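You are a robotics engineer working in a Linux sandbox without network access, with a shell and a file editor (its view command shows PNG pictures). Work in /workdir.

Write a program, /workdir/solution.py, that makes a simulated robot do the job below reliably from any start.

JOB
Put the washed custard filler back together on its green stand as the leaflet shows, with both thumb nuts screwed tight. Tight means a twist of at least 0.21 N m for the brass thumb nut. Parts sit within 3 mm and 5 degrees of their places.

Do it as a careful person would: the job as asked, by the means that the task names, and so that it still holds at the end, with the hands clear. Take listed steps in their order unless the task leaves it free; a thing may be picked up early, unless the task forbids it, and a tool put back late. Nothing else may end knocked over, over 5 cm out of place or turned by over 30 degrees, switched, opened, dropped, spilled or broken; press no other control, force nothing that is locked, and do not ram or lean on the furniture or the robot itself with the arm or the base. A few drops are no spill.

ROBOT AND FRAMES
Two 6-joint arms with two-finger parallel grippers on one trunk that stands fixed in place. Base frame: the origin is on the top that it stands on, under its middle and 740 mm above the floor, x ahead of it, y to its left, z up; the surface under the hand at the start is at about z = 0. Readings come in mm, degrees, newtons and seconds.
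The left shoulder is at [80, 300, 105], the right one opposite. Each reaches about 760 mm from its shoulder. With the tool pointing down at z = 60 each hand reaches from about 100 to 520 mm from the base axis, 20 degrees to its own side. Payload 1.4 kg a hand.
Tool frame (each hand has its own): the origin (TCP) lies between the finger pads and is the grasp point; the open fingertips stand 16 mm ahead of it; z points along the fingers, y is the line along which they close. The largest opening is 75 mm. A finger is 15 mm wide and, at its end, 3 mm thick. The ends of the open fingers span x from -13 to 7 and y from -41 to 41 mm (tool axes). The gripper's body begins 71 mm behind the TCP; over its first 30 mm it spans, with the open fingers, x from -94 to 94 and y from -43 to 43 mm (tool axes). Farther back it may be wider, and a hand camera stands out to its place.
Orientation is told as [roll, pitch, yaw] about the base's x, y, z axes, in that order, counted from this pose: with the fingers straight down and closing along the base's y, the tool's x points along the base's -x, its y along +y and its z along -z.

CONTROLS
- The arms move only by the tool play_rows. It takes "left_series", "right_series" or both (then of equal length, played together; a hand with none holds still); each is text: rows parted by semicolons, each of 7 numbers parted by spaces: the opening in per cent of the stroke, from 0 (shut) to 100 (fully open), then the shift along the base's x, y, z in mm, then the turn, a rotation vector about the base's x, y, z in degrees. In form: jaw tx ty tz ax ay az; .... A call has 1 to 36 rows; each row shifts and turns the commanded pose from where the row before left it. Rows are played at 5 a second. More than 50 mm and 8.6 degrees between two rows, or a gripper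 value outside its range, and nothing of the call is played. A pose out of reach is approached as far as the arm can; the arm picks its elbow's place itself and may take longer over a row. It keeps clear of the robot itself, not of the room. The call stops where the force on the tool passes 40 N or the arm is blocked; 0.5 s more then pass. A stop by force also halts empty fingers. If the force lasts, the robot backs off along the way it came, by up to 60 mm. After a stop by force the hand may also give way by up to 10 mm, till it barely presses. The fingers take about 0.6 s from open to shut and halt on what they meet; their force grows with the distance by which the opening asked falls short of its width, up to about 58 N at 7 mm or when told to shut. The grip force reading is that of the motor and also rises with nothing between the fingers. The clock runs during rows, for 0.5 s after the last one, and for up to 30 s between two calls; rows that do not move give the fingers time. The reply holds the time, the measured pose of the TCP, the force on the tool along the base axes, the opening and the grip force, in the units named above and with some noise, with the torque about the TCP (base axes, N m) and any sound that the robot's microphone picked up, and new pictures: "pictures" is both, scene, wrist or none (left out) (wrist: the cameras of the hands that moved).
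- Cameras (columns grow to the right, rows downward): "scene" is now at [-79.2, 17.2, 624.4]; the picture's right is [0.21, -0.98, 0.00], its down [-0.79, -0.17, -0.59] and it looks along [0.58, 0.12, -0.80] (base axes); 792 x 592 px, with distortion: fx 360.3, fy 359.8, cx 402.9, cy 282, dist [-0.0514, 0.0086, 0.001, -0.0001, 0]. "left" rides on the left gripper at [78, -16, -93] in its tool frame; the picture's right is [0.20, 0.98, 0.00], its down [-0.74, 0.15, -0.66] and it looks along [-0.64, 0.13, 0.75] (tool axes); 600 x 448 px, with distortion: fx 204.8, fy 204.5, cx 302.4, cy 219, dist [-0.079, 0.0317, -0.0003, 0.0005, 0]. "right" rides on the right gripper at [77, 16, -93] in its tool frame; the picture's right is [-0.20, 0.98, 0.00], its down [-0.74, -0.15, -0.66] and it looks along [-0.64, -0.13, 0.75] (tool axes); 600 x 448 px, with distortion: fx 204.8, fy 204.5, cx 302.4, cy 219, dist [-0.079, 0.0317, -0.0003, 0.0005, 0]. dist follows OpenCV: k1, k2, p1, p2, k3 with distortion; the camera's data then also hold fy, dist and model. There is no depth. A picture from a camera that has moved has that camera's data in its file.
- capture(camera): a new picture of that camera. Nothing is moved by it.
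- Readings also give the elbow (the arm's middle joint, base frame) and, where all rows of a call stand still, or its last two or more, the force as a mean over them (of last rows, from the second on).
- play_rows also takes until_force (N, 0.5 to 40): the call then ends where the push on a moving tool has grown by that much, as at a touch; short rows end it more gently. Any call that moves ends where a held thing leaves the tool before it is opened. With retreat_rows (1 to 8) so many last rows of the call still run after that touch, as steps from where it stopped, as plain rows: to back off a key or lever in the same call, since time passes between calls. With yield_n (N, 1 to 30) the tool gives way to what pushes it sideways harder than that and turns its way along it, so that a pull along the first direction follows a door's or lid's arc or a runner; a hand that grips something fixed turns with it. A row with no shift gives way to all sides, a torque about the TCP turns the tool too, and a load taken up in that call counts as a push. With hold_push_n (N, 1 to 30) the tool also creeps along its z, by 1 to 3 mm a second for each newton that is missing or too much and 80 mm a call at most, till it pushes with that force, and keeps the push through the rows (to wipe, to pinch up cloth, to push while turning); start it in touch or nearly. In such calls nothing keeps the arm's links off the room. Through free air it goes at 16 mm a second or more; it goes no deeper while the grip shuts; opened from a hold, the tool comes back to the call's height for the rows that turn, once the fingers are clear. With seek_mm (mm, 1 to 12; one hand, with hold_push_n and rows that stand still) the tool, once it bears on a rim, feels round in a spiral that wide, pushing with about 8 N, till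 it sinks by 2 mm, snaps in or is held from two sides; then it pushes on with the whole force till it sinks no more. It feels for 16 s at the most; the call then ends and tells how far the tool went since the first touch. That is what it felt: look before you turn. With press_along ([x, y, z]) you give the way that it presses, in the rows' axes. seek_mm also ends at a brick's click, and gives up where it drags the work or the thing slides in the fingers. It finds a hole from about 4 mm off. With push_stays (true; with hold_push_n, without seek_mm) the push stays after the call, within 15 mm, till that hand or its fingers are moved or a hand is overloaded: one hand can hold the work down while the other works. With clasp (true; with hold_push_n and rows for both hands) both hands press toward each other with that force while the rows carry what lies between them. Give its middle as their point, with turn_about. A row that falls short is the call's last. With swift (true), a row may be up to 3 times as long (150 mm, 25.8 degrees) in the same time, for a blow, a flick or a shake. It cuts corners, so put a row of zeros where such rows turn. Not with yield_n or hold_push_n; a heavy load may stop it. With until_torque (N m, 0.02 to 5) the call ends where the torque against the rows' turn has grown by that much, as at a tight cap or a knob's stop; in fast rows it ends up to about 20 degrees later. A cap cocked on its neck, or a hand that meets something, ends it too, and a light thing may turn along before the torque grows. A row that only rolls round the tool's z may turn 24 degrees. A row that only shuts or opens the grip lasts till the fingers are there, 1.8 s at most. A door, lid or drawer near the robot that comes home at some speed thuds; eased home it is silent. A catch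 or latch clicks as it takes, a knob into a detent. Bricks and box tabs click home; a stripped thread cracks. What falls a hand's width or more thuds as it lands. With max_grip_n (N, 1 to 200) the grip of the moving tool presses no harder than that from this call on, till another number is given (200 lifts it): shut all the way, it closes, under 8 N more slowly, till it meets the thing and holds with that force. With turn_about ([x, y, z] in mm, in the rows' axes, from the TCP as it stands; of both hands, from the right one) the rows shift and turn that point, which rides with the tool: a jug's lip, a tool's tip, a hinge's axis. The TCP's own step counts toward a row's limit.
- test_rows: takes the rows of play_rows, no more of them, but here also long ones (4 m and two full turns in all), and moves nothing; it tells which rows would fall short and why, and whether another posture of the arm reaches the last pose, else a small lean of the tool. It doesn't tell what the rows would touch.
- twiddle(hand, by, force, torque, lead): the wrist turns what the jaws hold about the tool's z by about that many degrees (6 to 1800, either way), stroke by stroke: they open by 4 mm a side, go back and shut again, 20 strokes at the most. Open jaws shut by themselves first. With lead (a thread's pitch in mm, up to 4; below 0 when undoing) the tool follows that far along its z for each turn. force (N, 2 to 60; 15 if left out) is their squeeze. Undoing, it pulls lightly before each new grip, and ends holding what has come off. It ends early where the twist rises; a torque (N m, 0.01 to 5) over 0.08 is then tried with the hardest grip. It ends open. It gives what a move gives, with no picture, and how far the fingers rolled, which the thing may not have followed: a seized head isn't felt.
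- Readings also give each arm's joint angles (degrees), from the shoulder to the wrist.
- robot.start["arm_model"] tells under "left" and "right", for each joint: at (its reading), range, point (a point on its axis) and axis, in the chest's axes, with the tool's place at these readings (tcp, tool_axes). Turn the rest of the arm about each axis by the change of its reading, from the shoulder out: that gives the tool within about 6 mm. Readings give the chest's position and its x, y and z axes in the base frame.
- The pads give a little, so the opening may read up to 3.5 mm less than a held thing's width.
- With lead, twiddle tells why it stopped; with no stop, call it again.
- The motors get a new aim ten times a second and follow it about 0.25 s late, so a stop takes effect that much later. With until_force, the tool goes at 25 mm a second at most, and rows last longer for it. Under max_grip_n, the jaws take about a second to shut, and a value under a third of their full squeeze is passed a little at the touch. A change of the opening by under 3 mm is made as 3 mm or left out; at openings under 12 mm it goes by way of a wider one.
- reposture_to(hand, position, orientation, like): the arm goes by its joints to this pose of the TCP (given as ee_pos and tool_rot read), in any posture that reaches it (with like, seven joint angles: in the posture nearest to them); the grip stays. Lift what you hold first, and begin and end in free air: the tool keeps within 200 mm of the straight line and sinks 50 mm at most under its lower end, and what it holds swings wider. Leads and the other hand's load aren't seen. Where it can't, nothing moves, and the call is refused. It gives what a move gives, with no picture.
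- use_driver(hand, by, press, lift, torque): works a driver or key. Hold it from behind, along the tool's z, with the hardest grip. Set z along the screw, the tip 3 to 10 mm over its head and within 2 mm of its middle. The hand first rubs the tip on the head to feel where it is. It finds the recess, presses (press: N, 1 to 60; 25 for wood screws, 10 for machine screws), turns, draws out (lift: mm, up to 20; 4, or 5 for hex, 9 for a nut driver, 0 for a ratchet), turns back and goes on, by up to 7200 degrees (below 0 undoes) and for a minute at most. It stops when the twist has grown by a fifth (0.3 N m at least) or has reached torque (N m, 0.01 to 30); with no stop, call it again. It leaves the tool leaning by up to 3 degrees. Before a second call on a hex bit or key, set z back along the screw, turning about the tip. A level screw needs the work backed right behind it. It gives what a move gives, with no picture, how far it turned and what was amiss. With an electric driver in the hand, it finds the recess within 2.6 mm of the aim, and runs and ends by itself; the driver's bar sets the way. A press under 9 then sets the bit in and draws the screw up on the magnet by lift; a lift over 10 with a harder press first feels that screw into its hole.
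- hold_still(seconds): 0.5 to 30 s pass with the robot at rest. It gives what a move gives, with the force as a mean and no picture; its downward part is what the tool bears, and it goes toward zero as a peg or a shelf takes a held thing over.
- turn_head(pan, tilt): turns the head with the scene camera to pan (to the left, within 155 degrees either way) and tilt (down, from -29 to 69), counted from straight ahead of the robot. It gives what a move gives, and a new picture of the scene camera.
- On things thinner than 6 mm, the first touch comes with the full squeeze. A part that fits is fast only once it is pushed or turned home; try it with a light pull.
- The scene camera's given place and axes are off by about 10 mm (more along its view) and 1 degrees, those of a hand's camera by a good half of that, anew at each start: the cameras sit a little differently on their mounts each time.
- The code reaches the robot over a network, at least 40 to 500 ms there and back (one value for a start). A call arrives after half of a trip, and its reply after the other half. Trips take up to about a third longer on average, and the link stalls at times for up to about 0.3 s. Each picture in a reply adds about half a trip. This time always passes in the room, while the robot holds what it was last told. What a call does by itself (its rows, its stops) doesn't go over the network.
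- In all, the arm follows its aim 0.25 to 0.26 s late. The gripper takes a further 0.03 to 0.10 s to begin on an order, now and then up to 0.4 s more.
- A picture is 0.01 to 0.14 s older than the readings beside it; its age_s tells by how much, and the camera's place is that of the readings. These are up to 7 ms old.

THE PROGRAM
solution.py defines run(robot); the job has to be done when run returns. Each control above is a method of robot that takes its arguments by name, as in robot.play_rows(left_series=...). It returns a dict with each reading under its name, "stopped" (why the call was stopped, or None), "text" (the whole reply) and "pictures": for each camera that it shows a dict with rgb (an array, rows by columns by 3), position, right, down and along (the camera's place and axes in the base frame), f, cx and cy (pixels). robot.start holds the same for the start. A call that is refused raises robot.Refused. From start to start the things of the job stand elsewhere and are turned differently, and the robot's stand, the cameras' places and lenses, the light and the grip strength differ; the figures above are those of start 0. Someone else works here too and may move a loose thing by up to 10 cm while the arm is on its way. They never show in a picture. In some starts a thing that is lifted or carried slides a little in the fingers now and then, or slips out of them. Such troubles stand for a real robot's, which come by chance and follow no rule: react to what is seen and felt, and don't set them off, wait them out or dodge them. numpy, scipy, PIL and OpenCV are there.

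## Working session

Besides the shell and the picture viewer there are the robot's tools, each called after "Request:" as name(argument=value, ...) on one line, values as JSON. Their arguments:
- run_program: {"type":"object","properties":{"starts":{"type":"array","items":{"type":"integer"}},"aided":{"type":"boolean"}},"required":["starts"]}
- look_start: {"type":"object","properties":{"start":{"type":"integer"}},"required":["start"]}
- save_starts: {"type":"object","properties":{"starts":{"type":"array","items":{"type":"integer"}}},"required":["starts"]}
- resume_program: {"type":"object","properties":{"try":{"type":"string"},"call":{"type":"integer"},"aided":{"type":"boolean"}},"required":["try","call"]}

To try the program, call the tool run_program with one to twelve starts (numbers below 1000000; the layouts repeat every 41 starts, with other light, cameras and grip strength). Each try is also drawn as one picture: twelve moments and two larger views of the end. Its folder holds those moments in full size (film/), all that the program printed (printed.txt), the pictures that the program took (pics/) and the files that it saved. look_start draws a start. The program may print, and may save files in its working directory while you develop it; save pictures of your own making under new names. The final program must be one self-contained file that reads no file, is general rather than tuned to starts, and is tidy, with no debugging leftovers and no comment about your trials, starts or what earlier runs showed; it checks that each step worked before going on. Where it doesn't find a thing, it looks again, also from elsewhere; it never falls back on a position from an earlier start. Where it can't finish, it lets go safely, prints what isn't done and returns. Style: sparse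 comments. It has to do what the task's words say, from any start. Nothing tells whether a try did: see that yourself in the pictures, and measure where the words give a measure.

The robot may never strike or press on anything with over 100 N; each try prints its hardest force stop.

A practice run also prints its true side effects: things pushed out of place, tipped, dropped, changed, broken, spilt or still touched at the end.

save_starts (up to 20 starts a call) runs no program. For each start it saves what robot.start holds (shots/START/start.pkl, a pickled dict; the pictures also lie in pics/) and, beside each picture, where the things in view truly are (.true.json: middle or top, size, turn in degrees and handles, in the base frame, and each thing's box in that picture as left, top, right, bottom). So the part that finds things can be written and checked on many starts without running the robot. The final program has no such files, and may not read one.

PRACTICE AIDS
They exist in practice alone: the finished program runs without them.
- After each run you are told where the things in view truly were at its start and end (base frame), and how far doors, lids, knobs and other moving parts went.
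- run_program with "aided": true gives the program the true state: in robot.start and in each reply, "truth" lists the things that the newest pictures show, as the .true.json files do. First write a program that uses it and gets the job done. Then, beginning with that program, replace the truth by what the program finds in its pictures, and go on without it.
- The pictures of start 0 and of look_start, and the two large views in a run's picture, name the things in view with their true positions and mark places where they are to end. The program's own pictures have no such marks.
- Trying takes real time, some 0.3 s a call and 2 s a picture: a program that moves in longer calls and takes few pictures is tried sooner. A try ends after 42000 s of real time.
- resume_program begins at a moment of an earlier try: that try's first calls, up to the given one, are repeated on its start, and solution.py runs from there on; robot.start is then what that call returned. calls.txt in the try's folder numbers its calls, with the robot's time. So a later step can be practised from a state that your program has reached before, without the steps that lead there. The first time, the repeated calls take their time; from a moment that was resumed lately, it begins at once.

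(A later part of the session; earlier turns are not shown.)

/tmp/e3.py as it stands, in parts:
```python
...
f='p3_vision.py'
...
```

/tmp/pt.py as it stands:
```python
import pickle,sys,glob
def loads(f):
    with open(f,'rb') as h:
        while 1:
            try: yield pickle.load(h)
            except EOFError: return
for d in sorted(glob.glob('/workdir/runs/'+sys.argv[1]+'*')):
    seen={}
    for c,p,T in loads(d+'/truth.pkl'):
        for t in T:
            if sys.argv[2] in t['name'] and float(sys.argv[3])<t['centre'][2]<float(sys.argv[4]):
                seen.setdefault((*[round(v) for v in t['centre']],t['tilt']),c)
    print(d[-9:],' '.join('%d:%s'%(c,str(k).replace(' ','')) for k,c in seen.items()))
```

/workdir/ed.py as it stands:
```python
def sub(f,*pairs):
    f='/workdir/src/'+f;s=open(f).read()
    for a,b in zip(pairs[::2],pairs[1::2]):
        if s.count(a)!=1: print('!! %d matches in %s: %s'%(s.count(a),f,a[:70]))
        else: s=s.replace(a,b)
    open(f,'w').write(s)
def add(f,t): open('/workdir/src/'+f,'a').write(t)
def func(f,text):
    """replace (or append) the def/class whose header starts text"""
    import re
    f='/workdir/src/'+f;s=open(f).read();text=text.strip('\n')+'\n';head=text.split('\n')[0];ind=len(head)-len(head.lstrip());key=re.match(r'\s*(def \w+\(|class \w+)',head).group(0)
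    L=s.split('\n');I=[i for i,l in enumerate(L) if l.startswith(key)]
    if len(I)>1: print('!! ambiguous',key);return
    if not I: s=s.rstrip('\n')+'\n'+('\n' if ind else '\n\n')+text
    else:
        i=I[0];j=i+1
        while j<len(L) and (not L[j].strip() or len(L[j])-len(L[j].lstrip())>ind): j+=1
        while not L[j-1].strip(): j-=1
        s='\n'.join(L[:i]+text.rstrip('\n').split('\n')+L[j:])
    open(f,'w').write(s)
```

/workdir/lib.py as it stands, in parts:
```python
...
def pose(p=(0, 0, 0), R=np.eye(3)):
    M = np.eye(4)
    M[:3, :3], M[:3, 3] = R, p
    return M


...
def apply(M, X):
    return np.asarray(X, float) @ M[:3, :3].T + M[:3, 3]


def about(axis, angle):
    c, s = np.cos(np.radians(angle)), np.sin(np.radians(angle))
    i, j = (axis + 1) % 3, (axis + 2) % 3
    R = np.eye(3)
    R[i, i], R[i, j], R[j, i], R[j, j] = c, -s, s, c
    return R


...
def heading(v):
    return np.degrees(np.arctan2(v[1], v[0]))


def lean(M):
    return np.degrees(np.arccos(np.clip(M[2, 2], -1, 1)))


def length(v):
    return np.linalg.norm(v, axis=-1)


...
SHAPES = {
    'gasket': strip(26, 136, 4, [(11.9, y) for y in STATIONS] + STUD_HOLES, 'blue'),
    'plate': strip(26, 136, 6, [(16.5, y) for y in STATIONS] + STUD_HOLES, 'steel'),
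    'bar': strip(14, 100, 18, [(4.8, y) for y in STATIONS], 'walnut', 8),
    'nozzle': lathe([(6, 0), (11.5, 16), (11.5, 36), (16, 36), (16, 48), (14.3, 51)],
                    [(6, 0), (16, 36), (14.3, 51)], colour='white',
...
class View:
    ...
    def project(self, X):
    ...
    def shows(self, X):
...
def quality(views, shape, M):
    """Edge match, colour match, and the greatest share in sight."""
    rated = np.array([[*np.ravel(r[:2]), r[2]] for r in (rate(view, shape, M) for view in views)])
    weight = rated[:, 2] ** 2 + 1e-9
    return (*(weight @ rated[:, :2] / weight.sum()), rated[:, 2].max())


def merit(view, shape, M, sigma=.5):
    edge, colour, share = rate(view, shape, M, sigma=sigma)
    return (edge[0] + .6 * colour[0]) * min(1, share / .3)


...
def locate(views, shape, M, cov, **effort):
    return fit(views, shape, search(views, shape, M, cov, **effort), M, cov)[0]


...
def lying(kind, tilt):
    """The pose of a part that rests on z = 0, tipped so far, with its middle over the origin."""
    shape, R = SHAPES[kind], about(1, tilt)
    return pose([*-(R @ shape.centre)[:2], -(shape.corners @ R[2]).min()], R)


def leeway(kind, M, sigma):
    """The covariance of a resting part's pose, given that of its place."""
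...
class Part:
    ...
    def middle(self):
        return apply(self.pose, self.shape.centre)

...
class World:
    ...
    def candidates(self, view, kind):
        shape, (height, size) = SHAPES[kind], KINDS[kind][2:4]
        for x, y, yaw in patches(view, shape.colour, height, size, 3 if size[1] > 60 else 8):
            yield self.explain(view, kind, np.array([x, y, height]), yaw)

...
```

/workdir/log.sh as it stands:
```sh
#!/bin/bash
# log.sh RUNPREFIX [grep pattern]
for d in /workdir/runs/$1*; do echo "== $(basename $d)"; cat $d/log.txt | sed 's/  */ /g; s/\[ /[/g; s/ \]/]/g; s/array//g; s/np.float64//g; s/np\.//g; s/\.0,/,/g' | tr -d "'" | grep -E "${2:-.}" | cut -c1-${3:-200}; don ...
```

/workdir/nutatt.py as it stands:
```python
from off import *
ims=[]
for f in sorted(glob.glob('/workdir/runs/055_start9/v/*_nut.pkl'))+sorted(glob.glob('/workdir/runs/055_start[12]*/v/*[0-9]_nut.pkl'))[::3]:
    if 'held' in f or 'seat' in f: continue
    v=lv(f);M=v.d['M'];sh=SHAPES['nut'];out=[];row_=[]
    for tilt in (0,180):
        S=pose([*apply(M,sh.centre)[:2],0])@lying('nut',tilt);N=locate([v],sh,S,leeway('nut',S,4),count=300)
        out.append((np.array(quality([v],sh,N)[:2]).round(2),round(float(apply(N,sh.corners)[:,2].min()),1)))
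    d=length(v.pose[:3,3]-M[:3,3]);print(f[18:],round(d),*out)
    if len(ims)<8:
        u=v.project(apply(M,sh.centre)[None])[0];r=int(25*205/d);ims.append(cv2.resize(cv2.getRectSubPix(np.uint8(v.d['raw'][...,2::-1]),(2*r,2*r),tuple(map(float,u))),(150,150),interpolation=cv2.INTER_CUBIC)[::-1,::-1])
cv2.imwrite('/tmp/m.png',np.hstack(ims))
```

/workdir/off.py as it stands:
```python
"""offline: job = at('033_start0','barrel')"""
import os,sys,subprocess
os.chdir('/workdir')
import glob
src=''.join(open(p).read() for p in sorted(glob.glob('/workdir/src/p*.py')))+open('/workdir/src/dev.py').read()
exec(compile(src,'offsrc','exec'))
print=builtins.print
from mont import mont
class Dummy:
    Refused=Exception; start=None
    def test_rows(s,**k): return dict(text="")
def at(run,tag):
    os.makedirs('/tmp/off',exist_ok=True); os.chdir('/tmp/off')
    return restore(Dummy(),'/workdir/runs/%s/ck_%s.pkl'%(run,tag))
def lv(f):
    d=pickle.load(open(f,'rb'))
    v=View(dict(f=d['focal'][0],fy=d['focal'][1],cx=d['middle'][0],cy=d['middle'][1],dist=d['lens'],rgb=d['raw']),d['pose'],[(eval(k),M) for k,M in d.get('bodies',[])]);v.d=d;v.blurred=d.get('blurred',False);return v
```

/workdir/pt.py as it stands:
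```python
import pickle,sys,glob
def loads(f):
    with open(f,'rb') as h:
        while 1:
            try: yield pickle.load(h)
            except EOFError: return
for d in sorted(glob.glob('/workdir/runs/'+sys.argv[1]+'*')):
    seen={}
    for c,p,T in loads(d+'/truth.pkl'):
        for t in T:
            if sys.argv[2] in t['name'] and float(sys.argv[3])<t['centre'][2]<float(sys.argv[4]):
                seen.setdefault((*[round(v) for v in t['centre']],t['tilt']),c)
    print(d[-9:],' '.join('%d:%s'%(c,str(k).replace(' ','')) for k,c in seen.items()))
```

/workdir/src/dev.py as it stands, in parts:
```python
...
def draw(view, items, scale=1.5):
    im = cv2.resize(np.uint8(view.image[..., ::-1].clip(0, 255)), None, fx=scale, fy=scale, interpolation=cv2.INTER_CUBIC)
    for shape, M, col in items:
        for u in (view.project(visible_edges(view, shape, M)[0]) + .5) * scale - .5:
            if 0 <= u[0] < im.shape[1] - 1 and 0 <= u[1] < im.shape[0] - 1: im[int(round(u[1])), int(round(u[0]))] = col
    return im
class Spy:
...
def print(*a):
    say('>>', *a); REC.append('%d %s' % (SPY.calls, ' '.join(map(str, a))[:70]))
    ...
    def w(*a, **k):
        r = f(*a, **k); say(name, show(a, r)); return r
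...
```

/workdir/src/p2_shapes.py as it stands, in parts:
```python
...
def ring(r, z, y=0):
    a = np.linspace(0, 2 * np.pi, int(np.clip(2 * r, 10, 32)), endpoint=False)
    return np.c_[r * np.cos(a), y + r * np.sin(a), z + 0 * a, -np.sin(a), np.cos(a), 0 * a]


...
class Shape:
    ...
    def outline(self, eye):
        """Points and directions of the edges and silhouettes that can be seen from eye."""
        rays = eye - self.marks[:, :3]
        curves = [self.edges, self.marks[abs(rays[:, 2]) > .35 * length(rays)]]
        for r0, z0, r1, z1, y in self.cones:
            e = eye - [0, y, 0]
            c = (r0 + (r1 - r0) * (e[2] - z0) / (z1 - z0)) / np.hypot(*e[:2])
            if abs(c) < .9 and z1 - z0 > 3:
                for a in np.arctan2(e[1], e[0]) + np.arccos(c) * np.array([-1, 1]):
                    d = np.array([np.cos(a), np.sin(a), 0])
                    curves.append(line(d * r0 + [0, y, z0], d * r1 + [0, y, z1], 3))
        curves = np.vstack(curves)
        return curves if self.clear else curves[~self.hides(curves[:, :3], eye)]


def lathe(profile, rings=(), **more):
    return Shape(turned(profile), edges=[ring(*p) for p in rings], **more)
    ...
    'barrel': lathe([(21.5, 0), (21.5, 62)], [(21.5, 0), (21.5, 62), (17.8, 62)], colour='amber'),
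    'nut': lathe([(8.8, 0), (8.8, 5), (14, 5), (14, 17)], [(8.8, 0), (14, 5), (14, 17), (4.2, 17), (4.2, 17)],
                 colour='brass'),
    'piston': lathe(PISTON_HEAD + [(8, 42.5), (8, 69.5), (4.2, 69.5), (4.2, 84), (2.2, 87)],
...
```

Request:
run_program(starts=[10,13,36,51,77,44,45,48], aided=true)

```text
start 10: the program ran to its end; ended at 351 s after 819 calls; force stops 0; side effects: none; picture: runs/057_start10/film.png
truly, at the start (base frame, mm): custard filler stand middle [360.0, 226.0, 84.0], turned -91.0 degrees; white nozzle middle [520.0, 541.0, 26.0], turned 104.0 degrees; white nozzle middle [466.0, 356.0, 26.0], turned 73.0 degrees; white nozzle middle [229.0, 377.0, 26.0], turned 22.0 degrees; blue gasket middle [190.0, 15.0, 2.0], turned -70.0 degrees; red valve middle [295.0, 570.0, 42.0], turned -90.0 degrees; red valve middle [295.0, 500.0, 42.0], turned -90.0 degrees; red valve middle [295.0, 430.0, 42.0], turned -90.0 degrees; amber barrel middle [555.0, 657.0, 31.0], turned -22.0 degrees; amber barrel middle [350.0, 680.0, 31.0], turned 99.0 degrees; amber barrel middle [434.0, 465.0, 31.0], turned 61.0 degrees; clamp plate middle [395.0, -110.0, 19.0], turned -90.0 degrees; wooden push bar middle [109.0, 97.0, 9.0], turned -76.0 degrees; black piston middle [232.0, 274.0, 44.0], turned 79.0 degrees; black piston middle [583.0, -73.0, 44.0], turned -167.0 degrees; black piston middle [494.0, 49.0, 44.0], turned -54.0 degrees
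truly, at the end (base frame, mm): custard filler stand middle [360.0, 226.0, 84.0], turned -91.0 degrees; white nozzle middle [520.0, 541.0, 26.0], turned 104.0 degrees; white nozzle middle [466.0, 356.0, 26.0], turned 73.0 degrees; white nozzle middle [229.0, 377.0, 26.0], turned 22.0 degrees; blue gasket middle [202.0, 20.0, 2.0], turned -90.0 degrees; red valve middle [295.0, 570.0, 42.0], turned -90.0 degrees; red valve middle [295.0, 500.0, 42.0], turned -90.0 degrees; red valve middle [295.0, 430.0, 42.0], turned -90.0 degrees; amber barrel middle [555.0, 657.0, 31.0], turned -22.0 degrees; amber barrel middle [350.0, 680.0, 31.0], turned 99.0 degrees; amber barrel middle [434.0, 465.0, 31.0], turned 61.0 degrees; clamp plate middle [395.0, -110.0, 19.0], turned -90.0 degrees; wooden push bar middle [310.0, -109.0, 25.0], turned -90.0 degrees; black piston middle [232.0, 274.0, 44.0], turned 79.0 degrees; black piston middle [583.0, -73.0, 44.0], turned -167.0 degrees; black piston middle [494.0, 49.0, 44.0], turned -54.0 degrees
47 the nut has shifted | 295 no way to bring the nut | 366 no way to bring the nut | 428 no way to bring the nut | 488 no way to bring the nut | 550 no way to bring the nut | 608 no way to bring the nut | 664 no way to bring the nut | 726 no way to bring the nut | 770 no way to bring the nut | 819 no way to bring the nut | 819 Giving up: too many tries have failed | 819 Not done: 1 x gasket not in place, 3 x nozzle not in place, 3 x valve  cpu 49 wall 447 rss 277

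start 13: the program ran to its end; ended at 371 s after 99 calls; force stops 0; side effects: none; picture: runs/057_start13/film.png
truly, at the start (base frame, mm): custard filler stand middle [248.0, 20.0, 84.0], turned 97.0 degrees; white nozzle middle [487.0, 134.0, 26.0], turned -140.0 degrees; white nozzle middle [400.0, 86.0, 26.0], turned 59.0 degrees; white nozzle middle [523.0, 287.0, 26.0], turned -31.0 degrees; blue gasket middle [255.0, -310.0, 18.0], turned -90.0 degrees; red valve middle [245.0, 370.0, 42.0], turned -90.0 degrees; red valve middle [245.0, 300.0, 42.0], turned -90.0 degrees; red valve middle [245.0, 230.0, 42.0], turned -90.0 degrees; amber barrel middle [247.0, 468.0, 31.0], turned 81.0 degrees; amber barrel middle [425.0, 411.0, 31.0], turned -80.0 degrees; amber barrel middle [157.0, 259.0, 31.0], turned -53.0 degrees; clamp plate middle [345.0, -310.0, 19.0], turned -90.0 degrees; wooden push bar middle [490.0, -97.0, 25.0], turned -91.0 degrees; black piston middle [110.0, 129.0, 44.0], turned -35.0 degrees; black piston middle [422.0, -41.0, 44.0], turned -26.0 degrees; black piston middle [420.0, -160.0, 44.0], turned -40.0 degrees
truly, at the end (base frame, mm): custard filler stand middle [248.0, 20.0, 84.0], turned 98.0 degrees; white nozzle middle [487.0, 134.0, 26.0], turned -140.0 degrees; white nozzle middle [400.0, 86.0, 26.0], turned 59.0 degrees; white nozzle middle [523.0, 287.0, 26.0], turned -31.0 degrees; blue gasket middle [255.0, -310.0, 18.0], turned -90.0 degrees; red valve middle [245.0, 370.0, 42.0], turned -90.0 degrees; red valve middle [245.0, 300.0, 42.0], turned -90.0 degrees; red valve middle [245.0, 230.0, 42.0], turned -90.0 degrees; amber barrel middle [247.0, 468.0, 31.0], turned 81.0 degrees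; amber barrel middle [425.0, 411.0, 31.0], turned -80.0 degrees; amber barrel middle [157.0, 259.0, 31.0], turned -53.0 degrees; clamp plate middle [345.0, -310.0, 19.0], turned -90.0 degrees; wooden push bar middle [428.0, 228.0, 9.0], turned -90.0 degrees; black piston middle [110.0, 129.0, 44.0], turned -35.0 degrees; black piston middle [422.0, -41.0, 44.0], turned -26.0 degrees; black piston middle [420.0, -160.0, 44.0], turned -40.0 degrees
99 Not done: 1 x gasket not in place, 3 x nozzle not in place, 3 x valve  cpu 30 wall 322 rss 276

start 36: the program ran to its end; ended at 275 s after 152 calls; force stops 0; side effects: none; picture: runs/057_start36/film.png
truly, at the start (base frame, mm): custard filler stand middle [368.0, 117.0, 84.0], turned -88.0 degrees; white nozzle middle [148.0, 194.0, 26.0], turned 87.0 degrees; white nozzle middle [418.0, 470.0, 26.0], turned -175.0 degrees; white nozzle middle [247.0, 429.0, 26.0], turned 10.0 degrees; blue gasket middle [305.0, -210.0, 18.0], turned -90.0 degrees; red valve middle [295.0, 470.0, 42.0], turned -90.0 degrees; red valve middle [295.0, 400.0, 42.0], turned -90.0 degrees; red valve middle [295.0, 330.0, 42.0], turned -90.0 degrees; amber barrel middle [472.0, 574.0, 31.0], turned -146.0 degrees; amber barrel middle [151.0, 297.0, 31.0], turned -30.0 degrees; amber barrel middle [482.0, 185.0, 31.0], turned 71.0 degrees; clamp plate middle [395.0, -210.0, 19.0], turned -90.0 degrees; wooden push bar middle [534.0, -212.0, 9.0], turned 89.0 degrees; black piston middle [494.0, 270.0, 44.0], turned 160.0 degrees; black piston middle [423.0, 331.0, 44.0], turned 178.0 degrees; black piston middle [267.0, -7.0, 44.0], turned -1.0 degrees
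truly, at the end (base frame, mm): custard filler stand middle [368.0, 117.0, 84.0], turned -88.0 degrees; white nozzle middle [148.0, 194.0, 26.0], turned 87.0 degrees; white nozzle middle [418.0, 470.0, 26.0], turned -175.0 degrees; white nozzle middle [247.0, 429.0, 26.0], turned 10.0 degrees; blue gasket middle [305.0, -210.0, 18.0], turned -90.0 degrees; red valve middle [295.0, 470.0, 42.0], turned -90.0 degrees; red valve middle [295.0, 400.0, 42.0], turned -90.0 degrees; red valve middle [295.0, 330.0, 42.0], turned -90.0 degrees; amber barrel middle [472.0, 574.0, 31.0], turned -146.0 degrees; amber barrel middle [151.0, 297.0, 31.0], turned -30.0 degrees; amber barrel middle [482.0, 185.0, 31.0], turned 71.0 degrees; clamp plate middle [395.0, -210.0, 19.0], turned -90.0 degrees; wooden push bar middle [534.0, -212.0, 9.0], turned 89.0 degrees; black piston middle [494.0, 270.0, 44.0], turned 160.0 degrees; black piston middle [423.0, 331.0, 44.0], turned 178.0 degrees; black piston middle [267.0, -7.0, 44.0], turned -1.0 degrees
90 the nut is not where it was | 152 Not done: 1 x gasket not in place, 3 x nozzle not in place, 3 x valve  cpu 32 wall 276 rss 277

start 51: the program ran to its end; ended at 500 s after 1587 calls; force stops 0; side effects: none; picture: runs/057_start51/film.png
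truly, at the start (base frame, mm): custard filler stand middle [360.0, 226.0, 84.0], turned -91.0 degrees; white nozzle middle [520.0, 541.0, 26.0], turned 104.0 degrees; white nozzle middle [466.0, 356.0, 26.0], turned 73.0 degrees; white nozzle middle [229.0, 377.0, 26.0], turned 22.0 degrees; blue gasket middle [190.0, 15.0, 2.0], turned -70.0 degrees; red valve middle [295.0, 570.0, 42.0], turned -90.0 degrees; red valve middle [295.0, 500.0, 42.0], turned -90.0 degrees; red valve middle [295.0, 430.0, 42.0], turned -90.0 degrees; amber barrel middle [555.0, 657.0, 31.0], turned -22.0 degrees; amber barrel middle [350.0, 680.0, 31.0], turned 99.0 degrees; amber barrel middle [434.0, 465.0, 31.0], turned 61.0 degrees; clamp plate middle [395.0, -110.0, 19.0], turned -90.0 degrees; wooden push bar middle [109.0, 97.0, 9.0], turned -76.0 degrees; black piston middle [232.0, 274.0, 44.0], turned 79.0 degrees; black piston middle [583.0, -73.0, 44.0], turned -167.0 degrees; black piston middle [494.0, 49.0, 44.0], turned -54.0 degrees
truly, at the end (base frame, mm): custard filler stand middle [360.0, 226.0, 84.0], turned -91.0 degrees; white nozzle middle [520.0, 541.0, 26.0], turned 104.0 degrees; white nozzle middle [466.0, 356.0, 26.0], turned 73.0 degrees; white nozzle middle [229.0, 377.0, 26.0], turned 22.0 degrees; blue gasket middle [198.0, 2.0, 2.0], turned -90.0 degrees; red valve middle [295.0, 570.0, 42.0], turned -90.0 degrees; red valve middle [295.0, 500.0, 42.0], turned -90.0 degrees; red valve middle [295.0, 430.0, 42.0], turned -90.0 degrees; amber barrel middle [555.0, 657.0, 31.0], turned -22.0 degrees; amber barrel middle [350.0, 680.0, 31.0], turned 99.0 degrees; amber barrel middle [434.0, 465.0, 31.0], turned 61.0 degrees; clamp plate middle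 [395.0, -110.0, 19.0], turned -90.0 degrees; wooden push bar middle [308.0, -108.0, 25.0], turned -91.0 degrees; black piston middle [232.0, 274.0, 44.0], turned 79.0 degrees; black piston middle [583.0, -73.0, 44.0], turned -167.0 degrees; black piston middle [494.0, 49.0, 44.0], turned -54.0 degrees
74 dropped | 422 no way to bring the nut | 585 no way to bring the nut | 745 no way to bring the nut | 905 no way to bring the nut | 1065 no way to bring the nut | 1112 no way to bring the nut | 1270 no way to bring the nut | 1431 no way to bring the nut | 1494 no way to bring the nut | 1587 no way to bring the nut | 1587 Giving up: too many tries have failed | 1587 Not done: 1 x gasket not in place, 3 x nozzle not in place, 3 x valve  cpu 63 wall 692 rss 275

start 77: the program ran to its end; ended at 1038 s after 335 calls; force stops 0; side effects: none; picture: runs/057_start77/film.png
truly, at the start (base frame, mm): custard filler stand middle [369.0, 118.0, 84.0], turned -88.0 degrees; white nozzle middle [148.0, 194.0, 26.0], turned 87.0 degrees; white nozzle middle [418.0, 470.0, 26.0], turned -175.0 degrees; white nozzle middle [247.0, 429.0, 26.0], turned 10.0 degrees; blue gasket middle [305.0, -210.0, 18.0], turned -90.0 degrees; red valve middle [295.0, 470.0, 42.0], turned -90.0 degrees; red valve middle [295.0, 400.0, 42.0], turned -90.0 degrees; red valve middle [295.0, 330.0, 42.0], turned -90.0 degrees; amber barrel middle [472.0, 574.0, 31.0], turned -146.0 degrees; amber barrel middle [151.0, 297.0, 31.0], turned -30.0 degrees; amber barrel middle [482.0, 185.0, 31.0], turned 71.0 degrees; clamp plate middle [395.0, -210.0, 19.0], turned -90.0 degrees; wooden push bar middle [534.0, -212.0, 9.0], turned 89.0 degrees; black piston middle [494.0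, 270.0, 44.0], turned 160.0 degrees; black piston middle [423.0, 331.0, 44.0], turned 178.0 degrees; black piston middle [267.0, -7.0, 44.0], turned -1.0 degrees
truly, at the end (base frame, mm): custard filler stand middle [369.0, 118.0, 84.0], turned -88.0 degrees; white nozzle middle [148.0, 194.0, 26.0], turned 87.0 degrees; white nozzle middle [418.0, 470.0, 26.0], turned -175.0 degrees; white nozzle middle [247.0, 429.0, 26.0], turned 10.0 degrees; blue gasket middle [305.0, -210.0, 18.0], turned -90.0 degrees; red valve middle [295.0, 470.0, 42.0], turned -90.0 degrees; red valve middle [295.0, 400.0, 42.0], turned -90.0 degrees; red valve middle [295.0, 330.0, 42.0], turned -90.0 degrees; amber barrel middle [472.0, 574.0, 31.0], turned -146.0 degrees; amber barrel middle [151.0, 297.0, 31.0], turned -30.0 degrees; amber barrel middle [482.0, 185.0, 31.0], turned 71.0 degrees; clamp plate middle [395.0, -210.0, 19.0], turned -90.0 degrees; wooden push bar middle [178.0, -73.0, 9.0], turned -90.0 degrees; black piston middle [494.0, 270.0, 44.0], turned 160.0 degrees; black piston middle [423.0, 331.0, 44.0], turned 178.0 degrees; black piston middle [267.0, -7.0, 44.0], turned -1.0 degrees
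65 dropped | 73 the nut cannot be taken as planned | 112 the nut has shifted | 150 the nut is not where it was | 153 the nut cannot be taken as planned | 174 the nut is not where it was | 251 a nut is not to be found | 278 a nut is not to be found | 307 a nut is not to be found | 334 a nut is not to be found | 334 Giving up: too many tries have failed | 335 Not done: 1 x gasket not in place, 3 x nozzle not in place, 3 x valve  cpu 79 wall 938 rss 274

start 44: the program ran to its end; ended at 218 s after 68 calls; force stops 0; side effects: none; picture: runs/057_start44/film.png
truly, at the start (base frame, mm): custard filler stand middle [367.0, 4.0, 84.0], turned -89.0 degrees; white nozzle middle [193.0, 185.0, 26.0], turned -61.0 degrees; white nozzle middle [482.0, 168.0, 26.0], turned -133.0 degrees; white nozzle middle [477.0, 8.0, 26.0], turned -113.0 degrees; blue gasket middle [305.0, -310.0, 18.0], turned -90.0 degrees; red valve middle [295.0, 370.0, 42.0], turned -90.0 degrees; red valve middle [295.0, 300.0, 42.0], turned -90.0 degrees; red valve middle [295.0, 230.0, 42.0], turned -90.0 degrees; amber barrel middle [433.0, 472.0, 31.0], turned 68.0 degrees; amber barrel middle [539.0, 359.0, 31.0], turned -7.0 degrees; amber barrel middle [216.0, 396.0, 31.0], turned 10.0 degrees; clamp plate middle [395.0, -310.0, 19.0], turned -90.0 degrees; wooden push bar middle [209.0, -228.0, 9.0], turned -56.0 degrees; black piston middle [459.0, 290.0, 44.0], turned -104.0 degrees; black piston middle [116.0, 87.0, 44.0], turned 50.0 degrees; black piston middle [162.0, -35.0, 44.0], turned 66.0 degrees
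truly, at the end (base frame, mm): custard filler stand middle [367.0, 4.0, 84.0], turned -89.0 degrees; white nozzle middle [193.0, 185.0, 26.0], turned -61.0 degrees; white nozzle middle [482.0, 168.0, 26.0], turned -133.0 degrees; white nozzle middle [477.0, 8.0, 26.0], turned -113.0 degrees; blue gasket middle [305.0, -310.0, 18.0], turned -90.0 degrees; red valve middle [295.0, 370.0, 42.0], turned -90.0 degrees; red valve middle [295.0, 300.0, 42.0], turned -90.0 degrees; red valve middle [295.0, 230.0, 42.0], turned -90.0 degrees; amber barrel middle [433.0, 472.0, 31.0], turned 68.0 degrees; amber barrel middle [539.0, 359.0, 31.0], turned -7.0 degrees; amber barrel middle [216.0, 396.0, 31.0], turned 10.0 degrees; clamp plate middle [395.0, -310.0, 19.0], turned -90.0 degrees; wooden push bar middle [209.0, -228.0, 9.0], turned -56.0 degrees; black piston middle [459.0, 290.0, 44.0], turned -104.0 degrees; black piston middle [116.0, 87.0, 44.0], turned 50.0 degrees; black piston middle [162.0, -35.0, 44.0], turned 66.0 degrees
25 dropped | 68 Not done: 1 x gasket not in place, 3 x nozzle not in place, 3 x valve  cpu 23 wall 220 rss 277

start 45: the program ran to its end; ended at 1441 s after 366 calls; force stops 0; side effects: none; picture: runs/057_start45/film.png
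truly, at the start (base frame, mm): custard filler stand middle [363.0, -105.0, 84.0], turned -96.0 degrees; white nozzle middle [304.0, 380.0, 26.0], turned 108.0 degrees; white nozzle middle [185.0, -102.0, 26.0], turned -83.0 degrees; white nozzle middle [148.0, -6.0, 26.0], turned 125.0 degrees; blue gasket middle [305.0, -410.0, 18.0], turned -90.0 degrees; red valve middle [295.0, 270.0, 42.0], turned -90.0 degrees; red valve middle [295.0, 200.0, 42.0], turned -90.0 degrees; red valve middle [295.0, 130.0, 42.0], turned -90.0 degrees; amber barrel middle [516.0, 145.0, 31.0], turned -49.0 degrees; amber barrel middle [483.0, 314.0, 31.0], turned -112.0 degrees; amber barrel middle [414.0, 117.0, 31.0], turned 33.0 degrees; clamp plate middle [395.0, -410.0, 19.0], turned -90.0 degrees; wooden push bar middle [546.0, -452.0, 20.0], turned -6.0 degrees; black piston middle [516.0, -39.0, 44.0], turned 119.0 degrees; black piston middle [533.0, -315.0, 44.0], turned -117.0 degrees; black piston middle [495.0, -179.0, 44.0], turned -37.0 degrees
truly, at the end (base frame, mm): custard filler stand middle [363.0, -105.0, 84.0], turned -96.0 degrees; white nozzle middle [304.0, 380.0, 26.0], turned 108.0 degrees; white nozzle middle [185.0, -102.0, 26.0], turned -83.0 degrees; white nozzle middle [148.0, -6.0, 26.0], turned 125.0 degrees; blue gasket middle [305.0, -410.0, 18.0], turned -90.0 degrees; red valve middle [295.0, 270.0, 42.0], turned -90.0 degrees; red valve middle [295.0, 200.0, 42.0], turned -90.0 degrees; red valve middle [295.0, 130.0, 42.0], turned -90.0 degrees; amber barrel middle [516.0, 145.0, 31.0], turned -49.0 degrees; amber barrel middle [483.0, 314.0, 31.0], turned -112.0 degrees; amber barrel middle [414.0, 117.0, 31.0], turned 33.0 degrees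; clamp plate middle [395.0, -410.0, 19.0], turned -90.0 degrees; wooden push bar middle [546.0, -452.0, 20.0], turned -6.0 degrees; black piston middle [516.0, -39.0, 44.0], turned 119.0 degrees; black piston middle [533.0, -315.0, 44.0], turned -117.0 degrees; black piston middle [495.0, -179.0, 44.0], turned -37.0 degrees
nd has nowhere to look from | 208 a nut is not to be found | 235 a nut is not to be found | 261 a nut is not to be found | 287 a nut is not to be found | 304 the left hand has nowhere to look from | 313 a nut is not to be found | 330 the left hand has nowhere to look from | 340 a nut is not to be found | 357 the left hand has nowhere to look from | 365 a nut is not to be found | 365 Giving up: too many tries have failed | 366 Not done: 1 x gasket not in place, 3 x nozzle not in place, 3 x valve  cpu 98 wall 1201 rss 269

start 48: the program ran to its end; ended at 500 s after 410 calls; force stops 0; side effects: none; picture: runs/057_start48/film.png
truly, at the start (base frame, mm): custard filler stand middle [315.0, 250.0, 84.0], turned -90.0 degrees; white nozzle middle [304.0, 688.0, 26.0], turned 98.0 degrees; white nozzle middle [481.0, 613.0, 26.0], turned -173.0 degrees; white nozzle middle [298.0, 433.0, 26.0], turned -172.0 degrees; blue gasket middle [255.0, -60.0, 18.0], turned -90.0 degrees; red valve middle [245.0, 620.0, 42.0], turned -90.0 degrees; red valve middle [245.0, 550.0, 42.0], turned -90.0 degrees; red valve middle [245.0, 480.0, 42.0], turned -90.0 degrees; amber barrel middle [71.0, 486.0, 31.0], turned -107.0 degrees; amber barrel middle [369.0, 463.0, 31.0], turned -176.0 degrees; amber barrel middle [550.0, 490.0, 31.0], turned 35.0 degrees; clamp plate middle [345.0, -60.0, 19.0], turned -90.0 degrees; wooden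 push bar middle [470.0, -124.0, 9.0], turned 42.0 degrees; black piston middle [433.0, 191.0, 44.0], turned -89.0 degrees; black piston middle [176.0, 216.0, 44.0], turned -161.0 degrees; black piston middle [168.0, 368.0, 44.0], turned 50.0 degrees
truly, at the end (base frame, mm): custard filler stand middle [315.0, 250.0, 84.0], turned -90.0 degrees; white nozzle middle [304.0, 688.0, 26.0], turned 98.0 degrees; white nozzle middle [481.0, 613.0, 26.0], turned -173.0 degrees; white nozzle middle [298.0, 433.0, 26.0], turned -172.0 degrees; blue gasket middle [257.0, -60.0, 18.0], turned -89.0 degrees; red valve middle [245.0, 620.0, 42.0], turned -90.0 degrees; red valve middle [245.0, 550.0, 42.0], turned -90.0 degrees; red valve middle [245.0, 480.0, 42.0], turned -90.0 degrees; amber barrel middle [71.0, 486.0, 31.0], turned -107.0 degrees; amber barrel middle [369.0, 463.0, 31.0], turned -176.0 degrees; amber barrel middle [550.0, 490.0, 31.0], turned 35.0 degrees; clamp plate middle [345.0, -60.0, 19.0], turned -90.0 degrees; wooden push bar middle [470.0, -124.0, 9.0], turned 42.0 degrees; black piston middle [433.0, 191.0, 44.0], turned -89.0 degrees; black piston middle [176.0, 216.0, 44.0], turned -161.0 degrees; black piston middle [168.0, 368.0, 44.0], turned 50.0 degrees
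30 dropped | 87 no way to bring the nut | 219 no place to put the gasket down | 298 the gasket cannot be taken as planned | 356 no way to bring the nut | 397 no way to bring the nut | 399 no way to bring the nut | 401 no way to bring the nut | 403 no way to bring the nut | 405 no way to bring the nut | 407 no way to bring the nut | 409 no way to bring the nut | 409 Giving up: too many tries have failed | 410 Not done: 1 x gasket not in place, 3 x nozzle not in place, 3 x valve  cpu 215 wall 596 rss 276
```

```bash
cd /workdir && for s in 77 45 48 44; do ./log.sh 057_start$s 'DROP|adopt|doubt|relay|pick|>>|back_off|on_seat' 90 | head -24 | sed 's/ [0-9]*s p/ p/' | tr '\n' ';'; echo; python pt.py 057_start$s nut -800 100 | cut -c1-420; done; ./log.sh 057_start36 'pick|back'
```

```text
== 057_start77;[63 p14] pick (nut, left, [163, 72, -1.0], 24);[64 p14] DROP nut [265. -1. 151.];[65 p14] >> dropped;[69 p15] doubt (nut, [265, -0, 8.0], recover);[71 p16] adopt nut [229. 317. 8.] lean 0 match 1.10;[73 p17] >> the nut cannot be taken as planned;[112 p19] >> the nut has shifted;[124 p21] pick (nut, right, [129, 144, -1.0], 24);[131 p23] on_seat (nut, -122, -0.6);[141 p26] pick (nut, left, [230, 317, 16.0], -142);[148 p29] relay (nut, True, [200, 75, 14.0], 90);[150 p30] doubt (nut, [200, 75, 14.0], sight);[150 p30] >> the nut is not where it was;[152 p31] adopt nut [118. 84. 7.] lean 0 match 1.35;[153 p32] >> the nut cannot be taken as planned;[164 p34] pick (nut, right, [120, 83, 16.0], -142);[171 p37] relay (nut, True, [200, 75, 14.0], 90);[174 p38] doubt (nut, [200, 75, 14.0], sight);[174 p38] >> the nut is not where it was;[219 p63] pick (bar, right, [529, -217, -0.0], 0/-0);[226 p66] relay (bar, True, [175, -75, 9.0], 0);[251 p82] relay (plate, False, [391, -214, 19.0],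 1);[251 p82] relay (gasket, False, [301, -214, 19.0], 0);
7_start77 
== 057_start45;[46 p14] doubt (nut, [157, -208, 9.0], sight);[46 p14] >> the nut is not where it was;[48 p15] adopt nut [236. -154. 9.] lean 0 match 1.30;[69 p17] pick (nut, right, [238, -154, -0.0], 17);[70 p17] DROP nut [262. -159. 81.];[71 p17] >> dropped;[75 p18] doubt (nut, [262, -160, 8.0], recover);[75 p18] adopt nut [153. 81. 13.] lean 91 match 1.09;[81 p19] doubt (nut, [153, 81, 13.0], sight);[81 p19] >> the nut is not where it was;[111 p28] pick (nut, right, [138, 205, 3.0], 38);[119 p30] on_seat (nut, -122, -0.2);[134 p40] >> the left hand has nowhere to look from;[150 p47] pick (bar, right, [544, -457, 13.0], 23/0);[150 p47] >> no place to put the bar down;[183 p66] relay (plate, False, [394, -413, 18.0], 1);[183 p66] relay (gasket, False, [303, -413, 17.0], 0);[183 p66] >> a nut is not to be found;[200 p77] >> the left hand has nowhere to look from;[208 p82] relay (plate, False, [394, -413, 18.0], 1);[208 p82] relay (gasket, False, [303, -413, 17.0], 0);[208 p82] >> a nut is not to be found;[235 p99] relay (plate, False, [394, -413, 18.0], 1);
7_start45 
== 057_start48;[28 p16] pick (nut, left, [112, -133, 2.0], 24);[29 p16] DROP nut [278. -11. 156.];[30 p16] >> dropped;[34 p17] doubt (nut, [278, -12, 8.0], recover);[34 p17] adopt nut [300. -73. 6.] lean 0 match 1.02;[43 p19] pick (nut, left, [166, 9, -1.0], 17);[50 p21] on_seat (nut, 122, -0.4);[87 p21] relay (plate, False, [347, -57, 19.0], 0);[87 p21] doubt (nut, [300, -73, 6.0], make_way);[87 p21] >> no way to bring the nut;[91 p23] adopt nut [299. -72. 6.] lean 0 match 1.09;[219 p25] pick (gasket, right, [257, -60, 18.0], -31/-67);[219 p25] >> no place to put the gasket down;[298 p28] >> the gasket cannot be taken as planned;[356 p28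] relay (gasket, False, [259, -60, 18.0], 1);[356 p28] doubt (nut, [300, -71, 8.0], make_way);[356 p28] >> no way to bring the nut;[358 p29] adopt nut [301. -76. 8.] lean 1 match 1.13;[397 p29] relay (plate, False, [347, -60, 19.0], 0);[397 p29] doubt (nut, [301, -76, 8.0], make_way);[397 p29] >> no way to bring the nut;[399 p30] adopt nut [301. -76. 9.] lean 0 match 1.17;[399 p30] relay (plate, False, [347, -60, 19.0], 0);
7_start48 
== 057_start44;[23 p14] pick (nut, left, [237, 86, -1.0], 17);[24 p14] DROP nut [333. 92. 176.];[25 p14] >> dropped;[29 p15] doubt (nut, [332, 93, 8.0], recover);[31 p16] adopt nut [253. 78. 9.] lean 0 match 1.29;[40 p18] pick (nut, left, [253, 78, -1.0], 17);[46 p20] on_seat (nut, 122, -0.3);[56 p23] pick (nut, right, [265, 147, -1.0], 17);[67 p26] on_seat (nut, -122, -0.2);[68 p26] >> Not done: 1 x gasket not in place, 3 x nozzle not in place, 3 x valve not;
7_start44 
== 057_start36
[101 184s p23] pick (nut, right, [194, 134, -0.0], 24)
[141 244s p28] pick (nut, left, [73, 170, -2.0], 10)
```

```bash
cd /workdir && ls runs/057_start77/pics | sed -n '1,200p' | grep png | sed -n '28,44p' | tr '\n' ' '; cat > /tmp/c.py <<'E'
import cv2,glob,numpy as np
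F=sorted(glob.glob('/workdir/runs/057_start77/pics/*.png'))
G=[f for f in F if int(f.split('/')[-1][:3]) in (26,28,29,30,36,37,38)]
cv2.imwrite('/tmp/m.png',np.hstack([cv2.imread(f)[60:300,210:390] for f in G]));print(G)
E
python /tmp/c.py | cut -c1-100
```

```text
159_left.png 160_left.png 168_left.png 169_left.png 173_left.png 176_left.png 178_left.png 179_left.png 184_right.png 186_right.png 194_right.png 196_right.png 200_right.png 204_left.png 206_left.png 208_scene.png 209_scene.png Traceback (most recent call last):
  File "/tmp/c.py", line 4, in <module>
    cv2.imwrite('/tmp/m.png',np.hstack([cv2.imread(f)[60:300,210:390] for f in G]));print(G)
                             ~~~~~~~~~^^^^^^^^^^^^^^^^^^^^^^^^^^^^^^^^^^^^^^^^^^^^
    return _nx.concatenate(arrs, 1, dtype=dtype, casting=casting)
           ~~~~~~~~~~~~~~~^^^^^^^^^^^^^^^^^^^^^^^^^^^^^^^^^^^^^^^
ValueError: need at least one array to concatenate
```

```bash
cd /workdir && cat > pn.py <<'E'
"""pn.py RUN x0 x1 y0 y1 scale p...: montage of the run's p-th pictures"""
import cv2,glob,numpy as np,sys
F=[f for f in sorted(glob.glob('/workdir/runs/%s/pics/*.png'%sys.argv[1]),key=lambda f:int(f.split('/')[-1].split('_')[0])) if '/000_' not in f]
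x0,x1,y0,y1=map(int,sys.argv[2:6]);k=float(sys.argv[6])
cv2.imwrite('/tmp/m.png',np.hstack([cv2.resize(cv2.resize(cv2.imread(F[int(p)-1]),(600,448))[y0:y1,x0:x1],None,fx=k,fy=k,interpolation=cv2.INTER_AREA if k<1 else cv2.INTER_CUBIC) for p in sys.argv[7:]]))
E
python pn.py 057_start77 200 400 20 300 1 26 28 29 36 37 38
```

```text
(no output)
```

View /tmp/m.png

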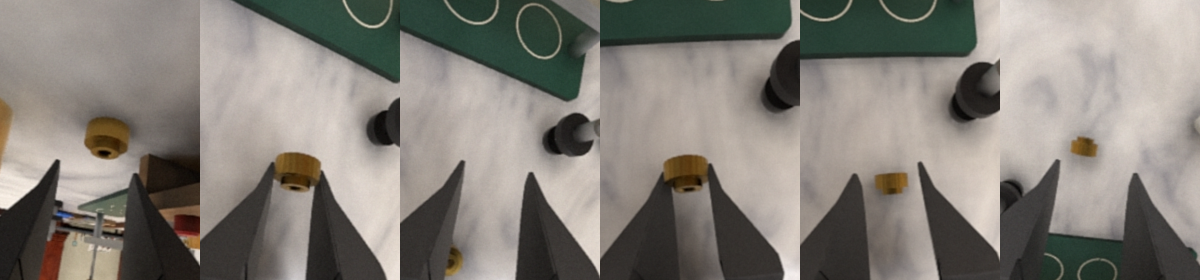

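```bash
cd /workdir && cat > /tmp/d.py <<'E'
from off import *
ims=[]
for run,X in (('057_start77',[200,75,14.]),('057_start45',[153,81,13.])):
  job=at(run,'ready');w=job.world;w.parts=[p for p in w.parts if p.kind!='nut'];sh=SHAPES['nut'];n=0
  for f in sorted(glob.glob('/workdir/runs/%s/v/*.pkl'%run)):
    k=int(f.split('/')[-1][:3])
    if not (38<=k<50 if '77' in run else 18<=k<27) or 'held' in f or 'seat' in f: continue
    v=lv(f)
    if not v.shows(np.array([X]))[0]: continue
    P=[p for p in w.candidates(v,'nut') if length(p.middle()-X)<130];P.sort(key=lambda p:-p.match)
    print(f[-22:],round(length(v.pose[:3,3]-X)),[(p.middle().round(),round(lean(p.pose)),round(p.match,2),np.array(quality([v],sh,p.pose))) for p in P[:1]])
    if n<5:
        n+=1;C=P[0].middle() if P else np.array(X);u=v.project(C[None])[0];im=draw(v,[(sh,p.pose,(0,255,255)) for p in P[:1]],3);ims.append(cv2.getRectSubPix(im,(120,120),tuple(map(float,u*3))))
cv2.imwrite('/tmp/m.png',np.hstack(ims))
E
./py /tmp/d.py | sed 's/array//g;s/np.float64//g'
```

```text
_start77/v/038_nut.pkl 226 [(([198.,  68.,   8.]), 180, (0.79), ([0.58, 0.49, 1.  ]))]
start77/v/039_scan.pkl 226 [(([198.,  68.,   8.]), 180, (0.87), ([0.64, 0.49, 1.  ]))]
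start77/v/040_scan.pkl 687 [(([200.,  67.,   9.]), 180, (1.07), ([0.79, 0.48, 1.  ]))]
start77/v/041_scan.pkl 688 [(([199.,  65.,   8.]), 0, (1.03), ([0.72, 0.43, 1.  ]))]
start77/v/042_scan.pkl 691 [(([197.,  68.,   8.]), 0, (1.07), ([0.75, 0.45, 1.  ]))]
start77/v/043_scan.pkl 231 [(([195.,  70.,   8.]), 180, (0.71), ([0.6 , 0.26, 1.  ]))]
start77/v/044_scan.pkl 183 [(([198.,  66.,  13.]), 92, (1.03), ([0.76, 0.62, 1.  ]))]
start77/v/046_scan.pkl 687 [(([198.,  67.,   8.]), 0, (1.02), ([0.71, 0.48, 1.  ]))]
start77/v/047_scan.pkl 688 [(([202.,  66.,   8.]), 180, (1.07), ([0.81, 0.44, 1.  ]))]
start77/v/048_scan.pkl 691 [(([198.,  68.,   7.]), 0, (1.11), ([0.78, 0.47, 1.  ]))]
start77/v/049_scan.pkl 240 [(([196.,  69.,   8.]), 180, (0.67), ([0.49, 0.36, 1.  ]))]
start45/v/018_scan.pkl 346 [(([153.,  79.,  14.]), 90, (1.08), ([0.8 , 0.61, 1.  ]))]
_start45/v/019_nut.pkl 244 [(([156.,  82.,   7.]), 0, (0.73), ([0.51, 0.38, 1.  ]))]
start45/v/020_scan.pkl 244 [(([156.,  82.,   9.]), 180, (0.72), ([0.53, 0.46, 1.  ]))]
start45/v/021_scan.pkl 663 [(([139., 202.,   9.]), 0, (1.28), ([0.9, 0.6, 1. ]))]
start45/v/022_scan.pkl 662 [(([140., 202.,   8.]), 0, (1.11), ([0.78, 0.57, 1.  ]))]
start45/v/023_scan.pkl 667 [(([139., 203.,   8.]), 0, (1.31), ([0.92, 0.66, 1.  ]))]
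start45/v/024_scan.pkl 271 [(([138., 204.,   8.]), 0, (1.35), ([0.94, 0.65, 1.  ]))]
```

```bash
cd /workdir && cat > /tmp/d2.py <<'E'
from off import *
ims=[];sh=SHAPES['nut']
for f,X in [('057_start77/v/038_nut',[198,67]),('057_start77/v/043_scan',[198,67]),('057_start77/v/044_scan',[198,67]),('057_start77/v/049_scan',[198,67]),('057_start45/v/019_nut',[154,80])]:
    v=lv('/workdir/runs/%s.pkl'%f);L=[]
    for yaw in range(0,360,15):
        M=pose([*X,0],about(2,yaw))@lying('nut',90);M=locate([v],sh,M,leeway('nut',M,4),count=300);L.append((merit(v,sh,M),yaw,M))
    L.sort(key=lambda l:-l[0]);M=L[0][2];print(f,np.array(quality([v],sh,M)),apply(M,sh.centre),round(lean(M)),[(round(l[0],2),round(heading(l[2][:3,2]))) for l in L[:6]])
    u=v.project(apply(M,sh.centre)[None])[0];ims.append(cv2.getRectSubPix(cv2.dilate(draw(v,[(sh,M,(255,255,0))],5),np.ones((2,2))),(200,200),tuple(map(float,u*5))))
cv2.imwrite('/tmp/m.png',np.hstack(ims))
E
./py /tmp/d2.py | sed 's/array//g;s/np.float64//g'
```

```text
057_start77/v/038_nut [0.53 0.6  1.  ] [193.33  67.84  14.11] 88 [((0.89), 1), ((0.89), 0), ((0.89), -1), ((0.77), -165), ((0.76), 162), ((0.75), 173)]
057_start77/v/043_scan [0.55 0.33 1.  ] [195.79  66.46  13.59] 90 [((0.74), 1), ((0.73), -1), ((0.67), -7), ((0.64), -76), ((0.62), -56), ((0.62), 146)]
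057_start77/v/044_scan [0.77 0.64 1.  ] [197.7   66.33  13.47] 91 [((1.16), -1), ((1.15), 0), ((1.15), 0), ((1.0), 12), ((1.0), -15), ((0.99), 178)]
057_start77/v/049_scan [0.65 0.59 1.  ] [196.71  67.44  14.07] 88 [((1.0), 2), ((0.72), 179), ((0.72), 180), ((0.71), 177), ((0.71), 0), ((0.7), 0)]
057_start45/v/019_nut [0.6  0.57 1.  ] [153.9   78.29  14.25] 87 [((0.94), 55), ((0.75), -128), ((0.72), 54), ((0.72), 54), ((0.72), 54), ((0.69), -140)]
```

View /tmp/m.png

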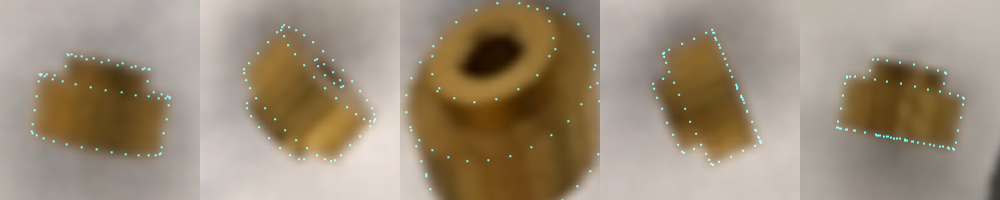

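```bash
cd /workdir && cat > /tmp/e.py <<'E'
from ed import *
sub('p2_shapes.py','''        curves = np.vstack(curves)
''','''        curves = np.vstack(curves)
        if not self.planes:
            rays = eye - curves[:, :3]
            curves = curves[abs((rays * curves[:, 3:]).sum(1)) < .93 * length(rays)]
''','''[(8.8, 0), (14, 5), (14, 17), (4.2, 17), (4.2, 17)],
                 colour='brass'),''','''[(8.8, 0), (14, 5), (14, 17)],
                 colour='brass', marks=[ring(4.2, 17), ring(4.2, 17), ring(5, 0)]),''')
E
./py /tmp/e.py; ./py /tmp/d2.py | sed 's/array//g;s/np.float64//g' | cut -c1-75; ./py nutatt.py | sed 's/array//g' | sed -n '1,2p;7,10p;17p;21,22p'
```

```text
057_start77/v/038_nut [0.65 0.59 1.  ] [193.35  67.78  14.17] 88 [((1.01), 
057_start77/v/043_scan [0.67 0.33 1.  ] [195.67  66.57  13.59] 90 [((0.86),
057_start77/v/044_scan [0.79 0.64 1.  ] [197.73  66.33  13.44] 91 [((1.17),
057_start77/v/049_scan [0.67 0.58 1.  ] [196.67  67.44  13.96] 88 [((1.02),
057_start45/v/019_nut [0.67 0.57 1.  ] [153.88  78.27  14.29] 88 [((1.01), 
start9/v/073_nut.pkl 220 (([0.93, 0.65]), -1.0) (([0.73, 0.68]), 0.2)
start9/v/075_nut.pkl 159 (([0.93, 0.54]), -0.6) (([0.69, 0.63]), 1.7)
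start9/v/084_nut.pkl 229 (([0.88, 0.62]), -0.8) (([0.88, 0.58]), -0.2)
start9/v/085_nut.pkl 161 (([0.69, 0.66]), -2.0) (([0.87, 0.6 ]), 0.0)
start1/v/079_nut.pkl 238 (([0.89, 0.74]), -0.3) (([0.72, 0.72]), 0.6)
start1/v/084_nut.pkl 150 (([0.94, 0.73]), -0.6) (([0.68, 0.78]), 1.7)
start14/v/079_nut.pkl 143 (([0.86, 0.66]), -1.2) (([0.59, 0.66]), 1.4)
start24/v/095_nut.pkl 152 (([0.79, 0.52]), 0.7) (([0.57, 0.5 ]), 2.4)
start27/v/088_nut.pkl 206 (([0.92, 0.31]), -0.2) (([0.61, 0.23]), 1.5)
```

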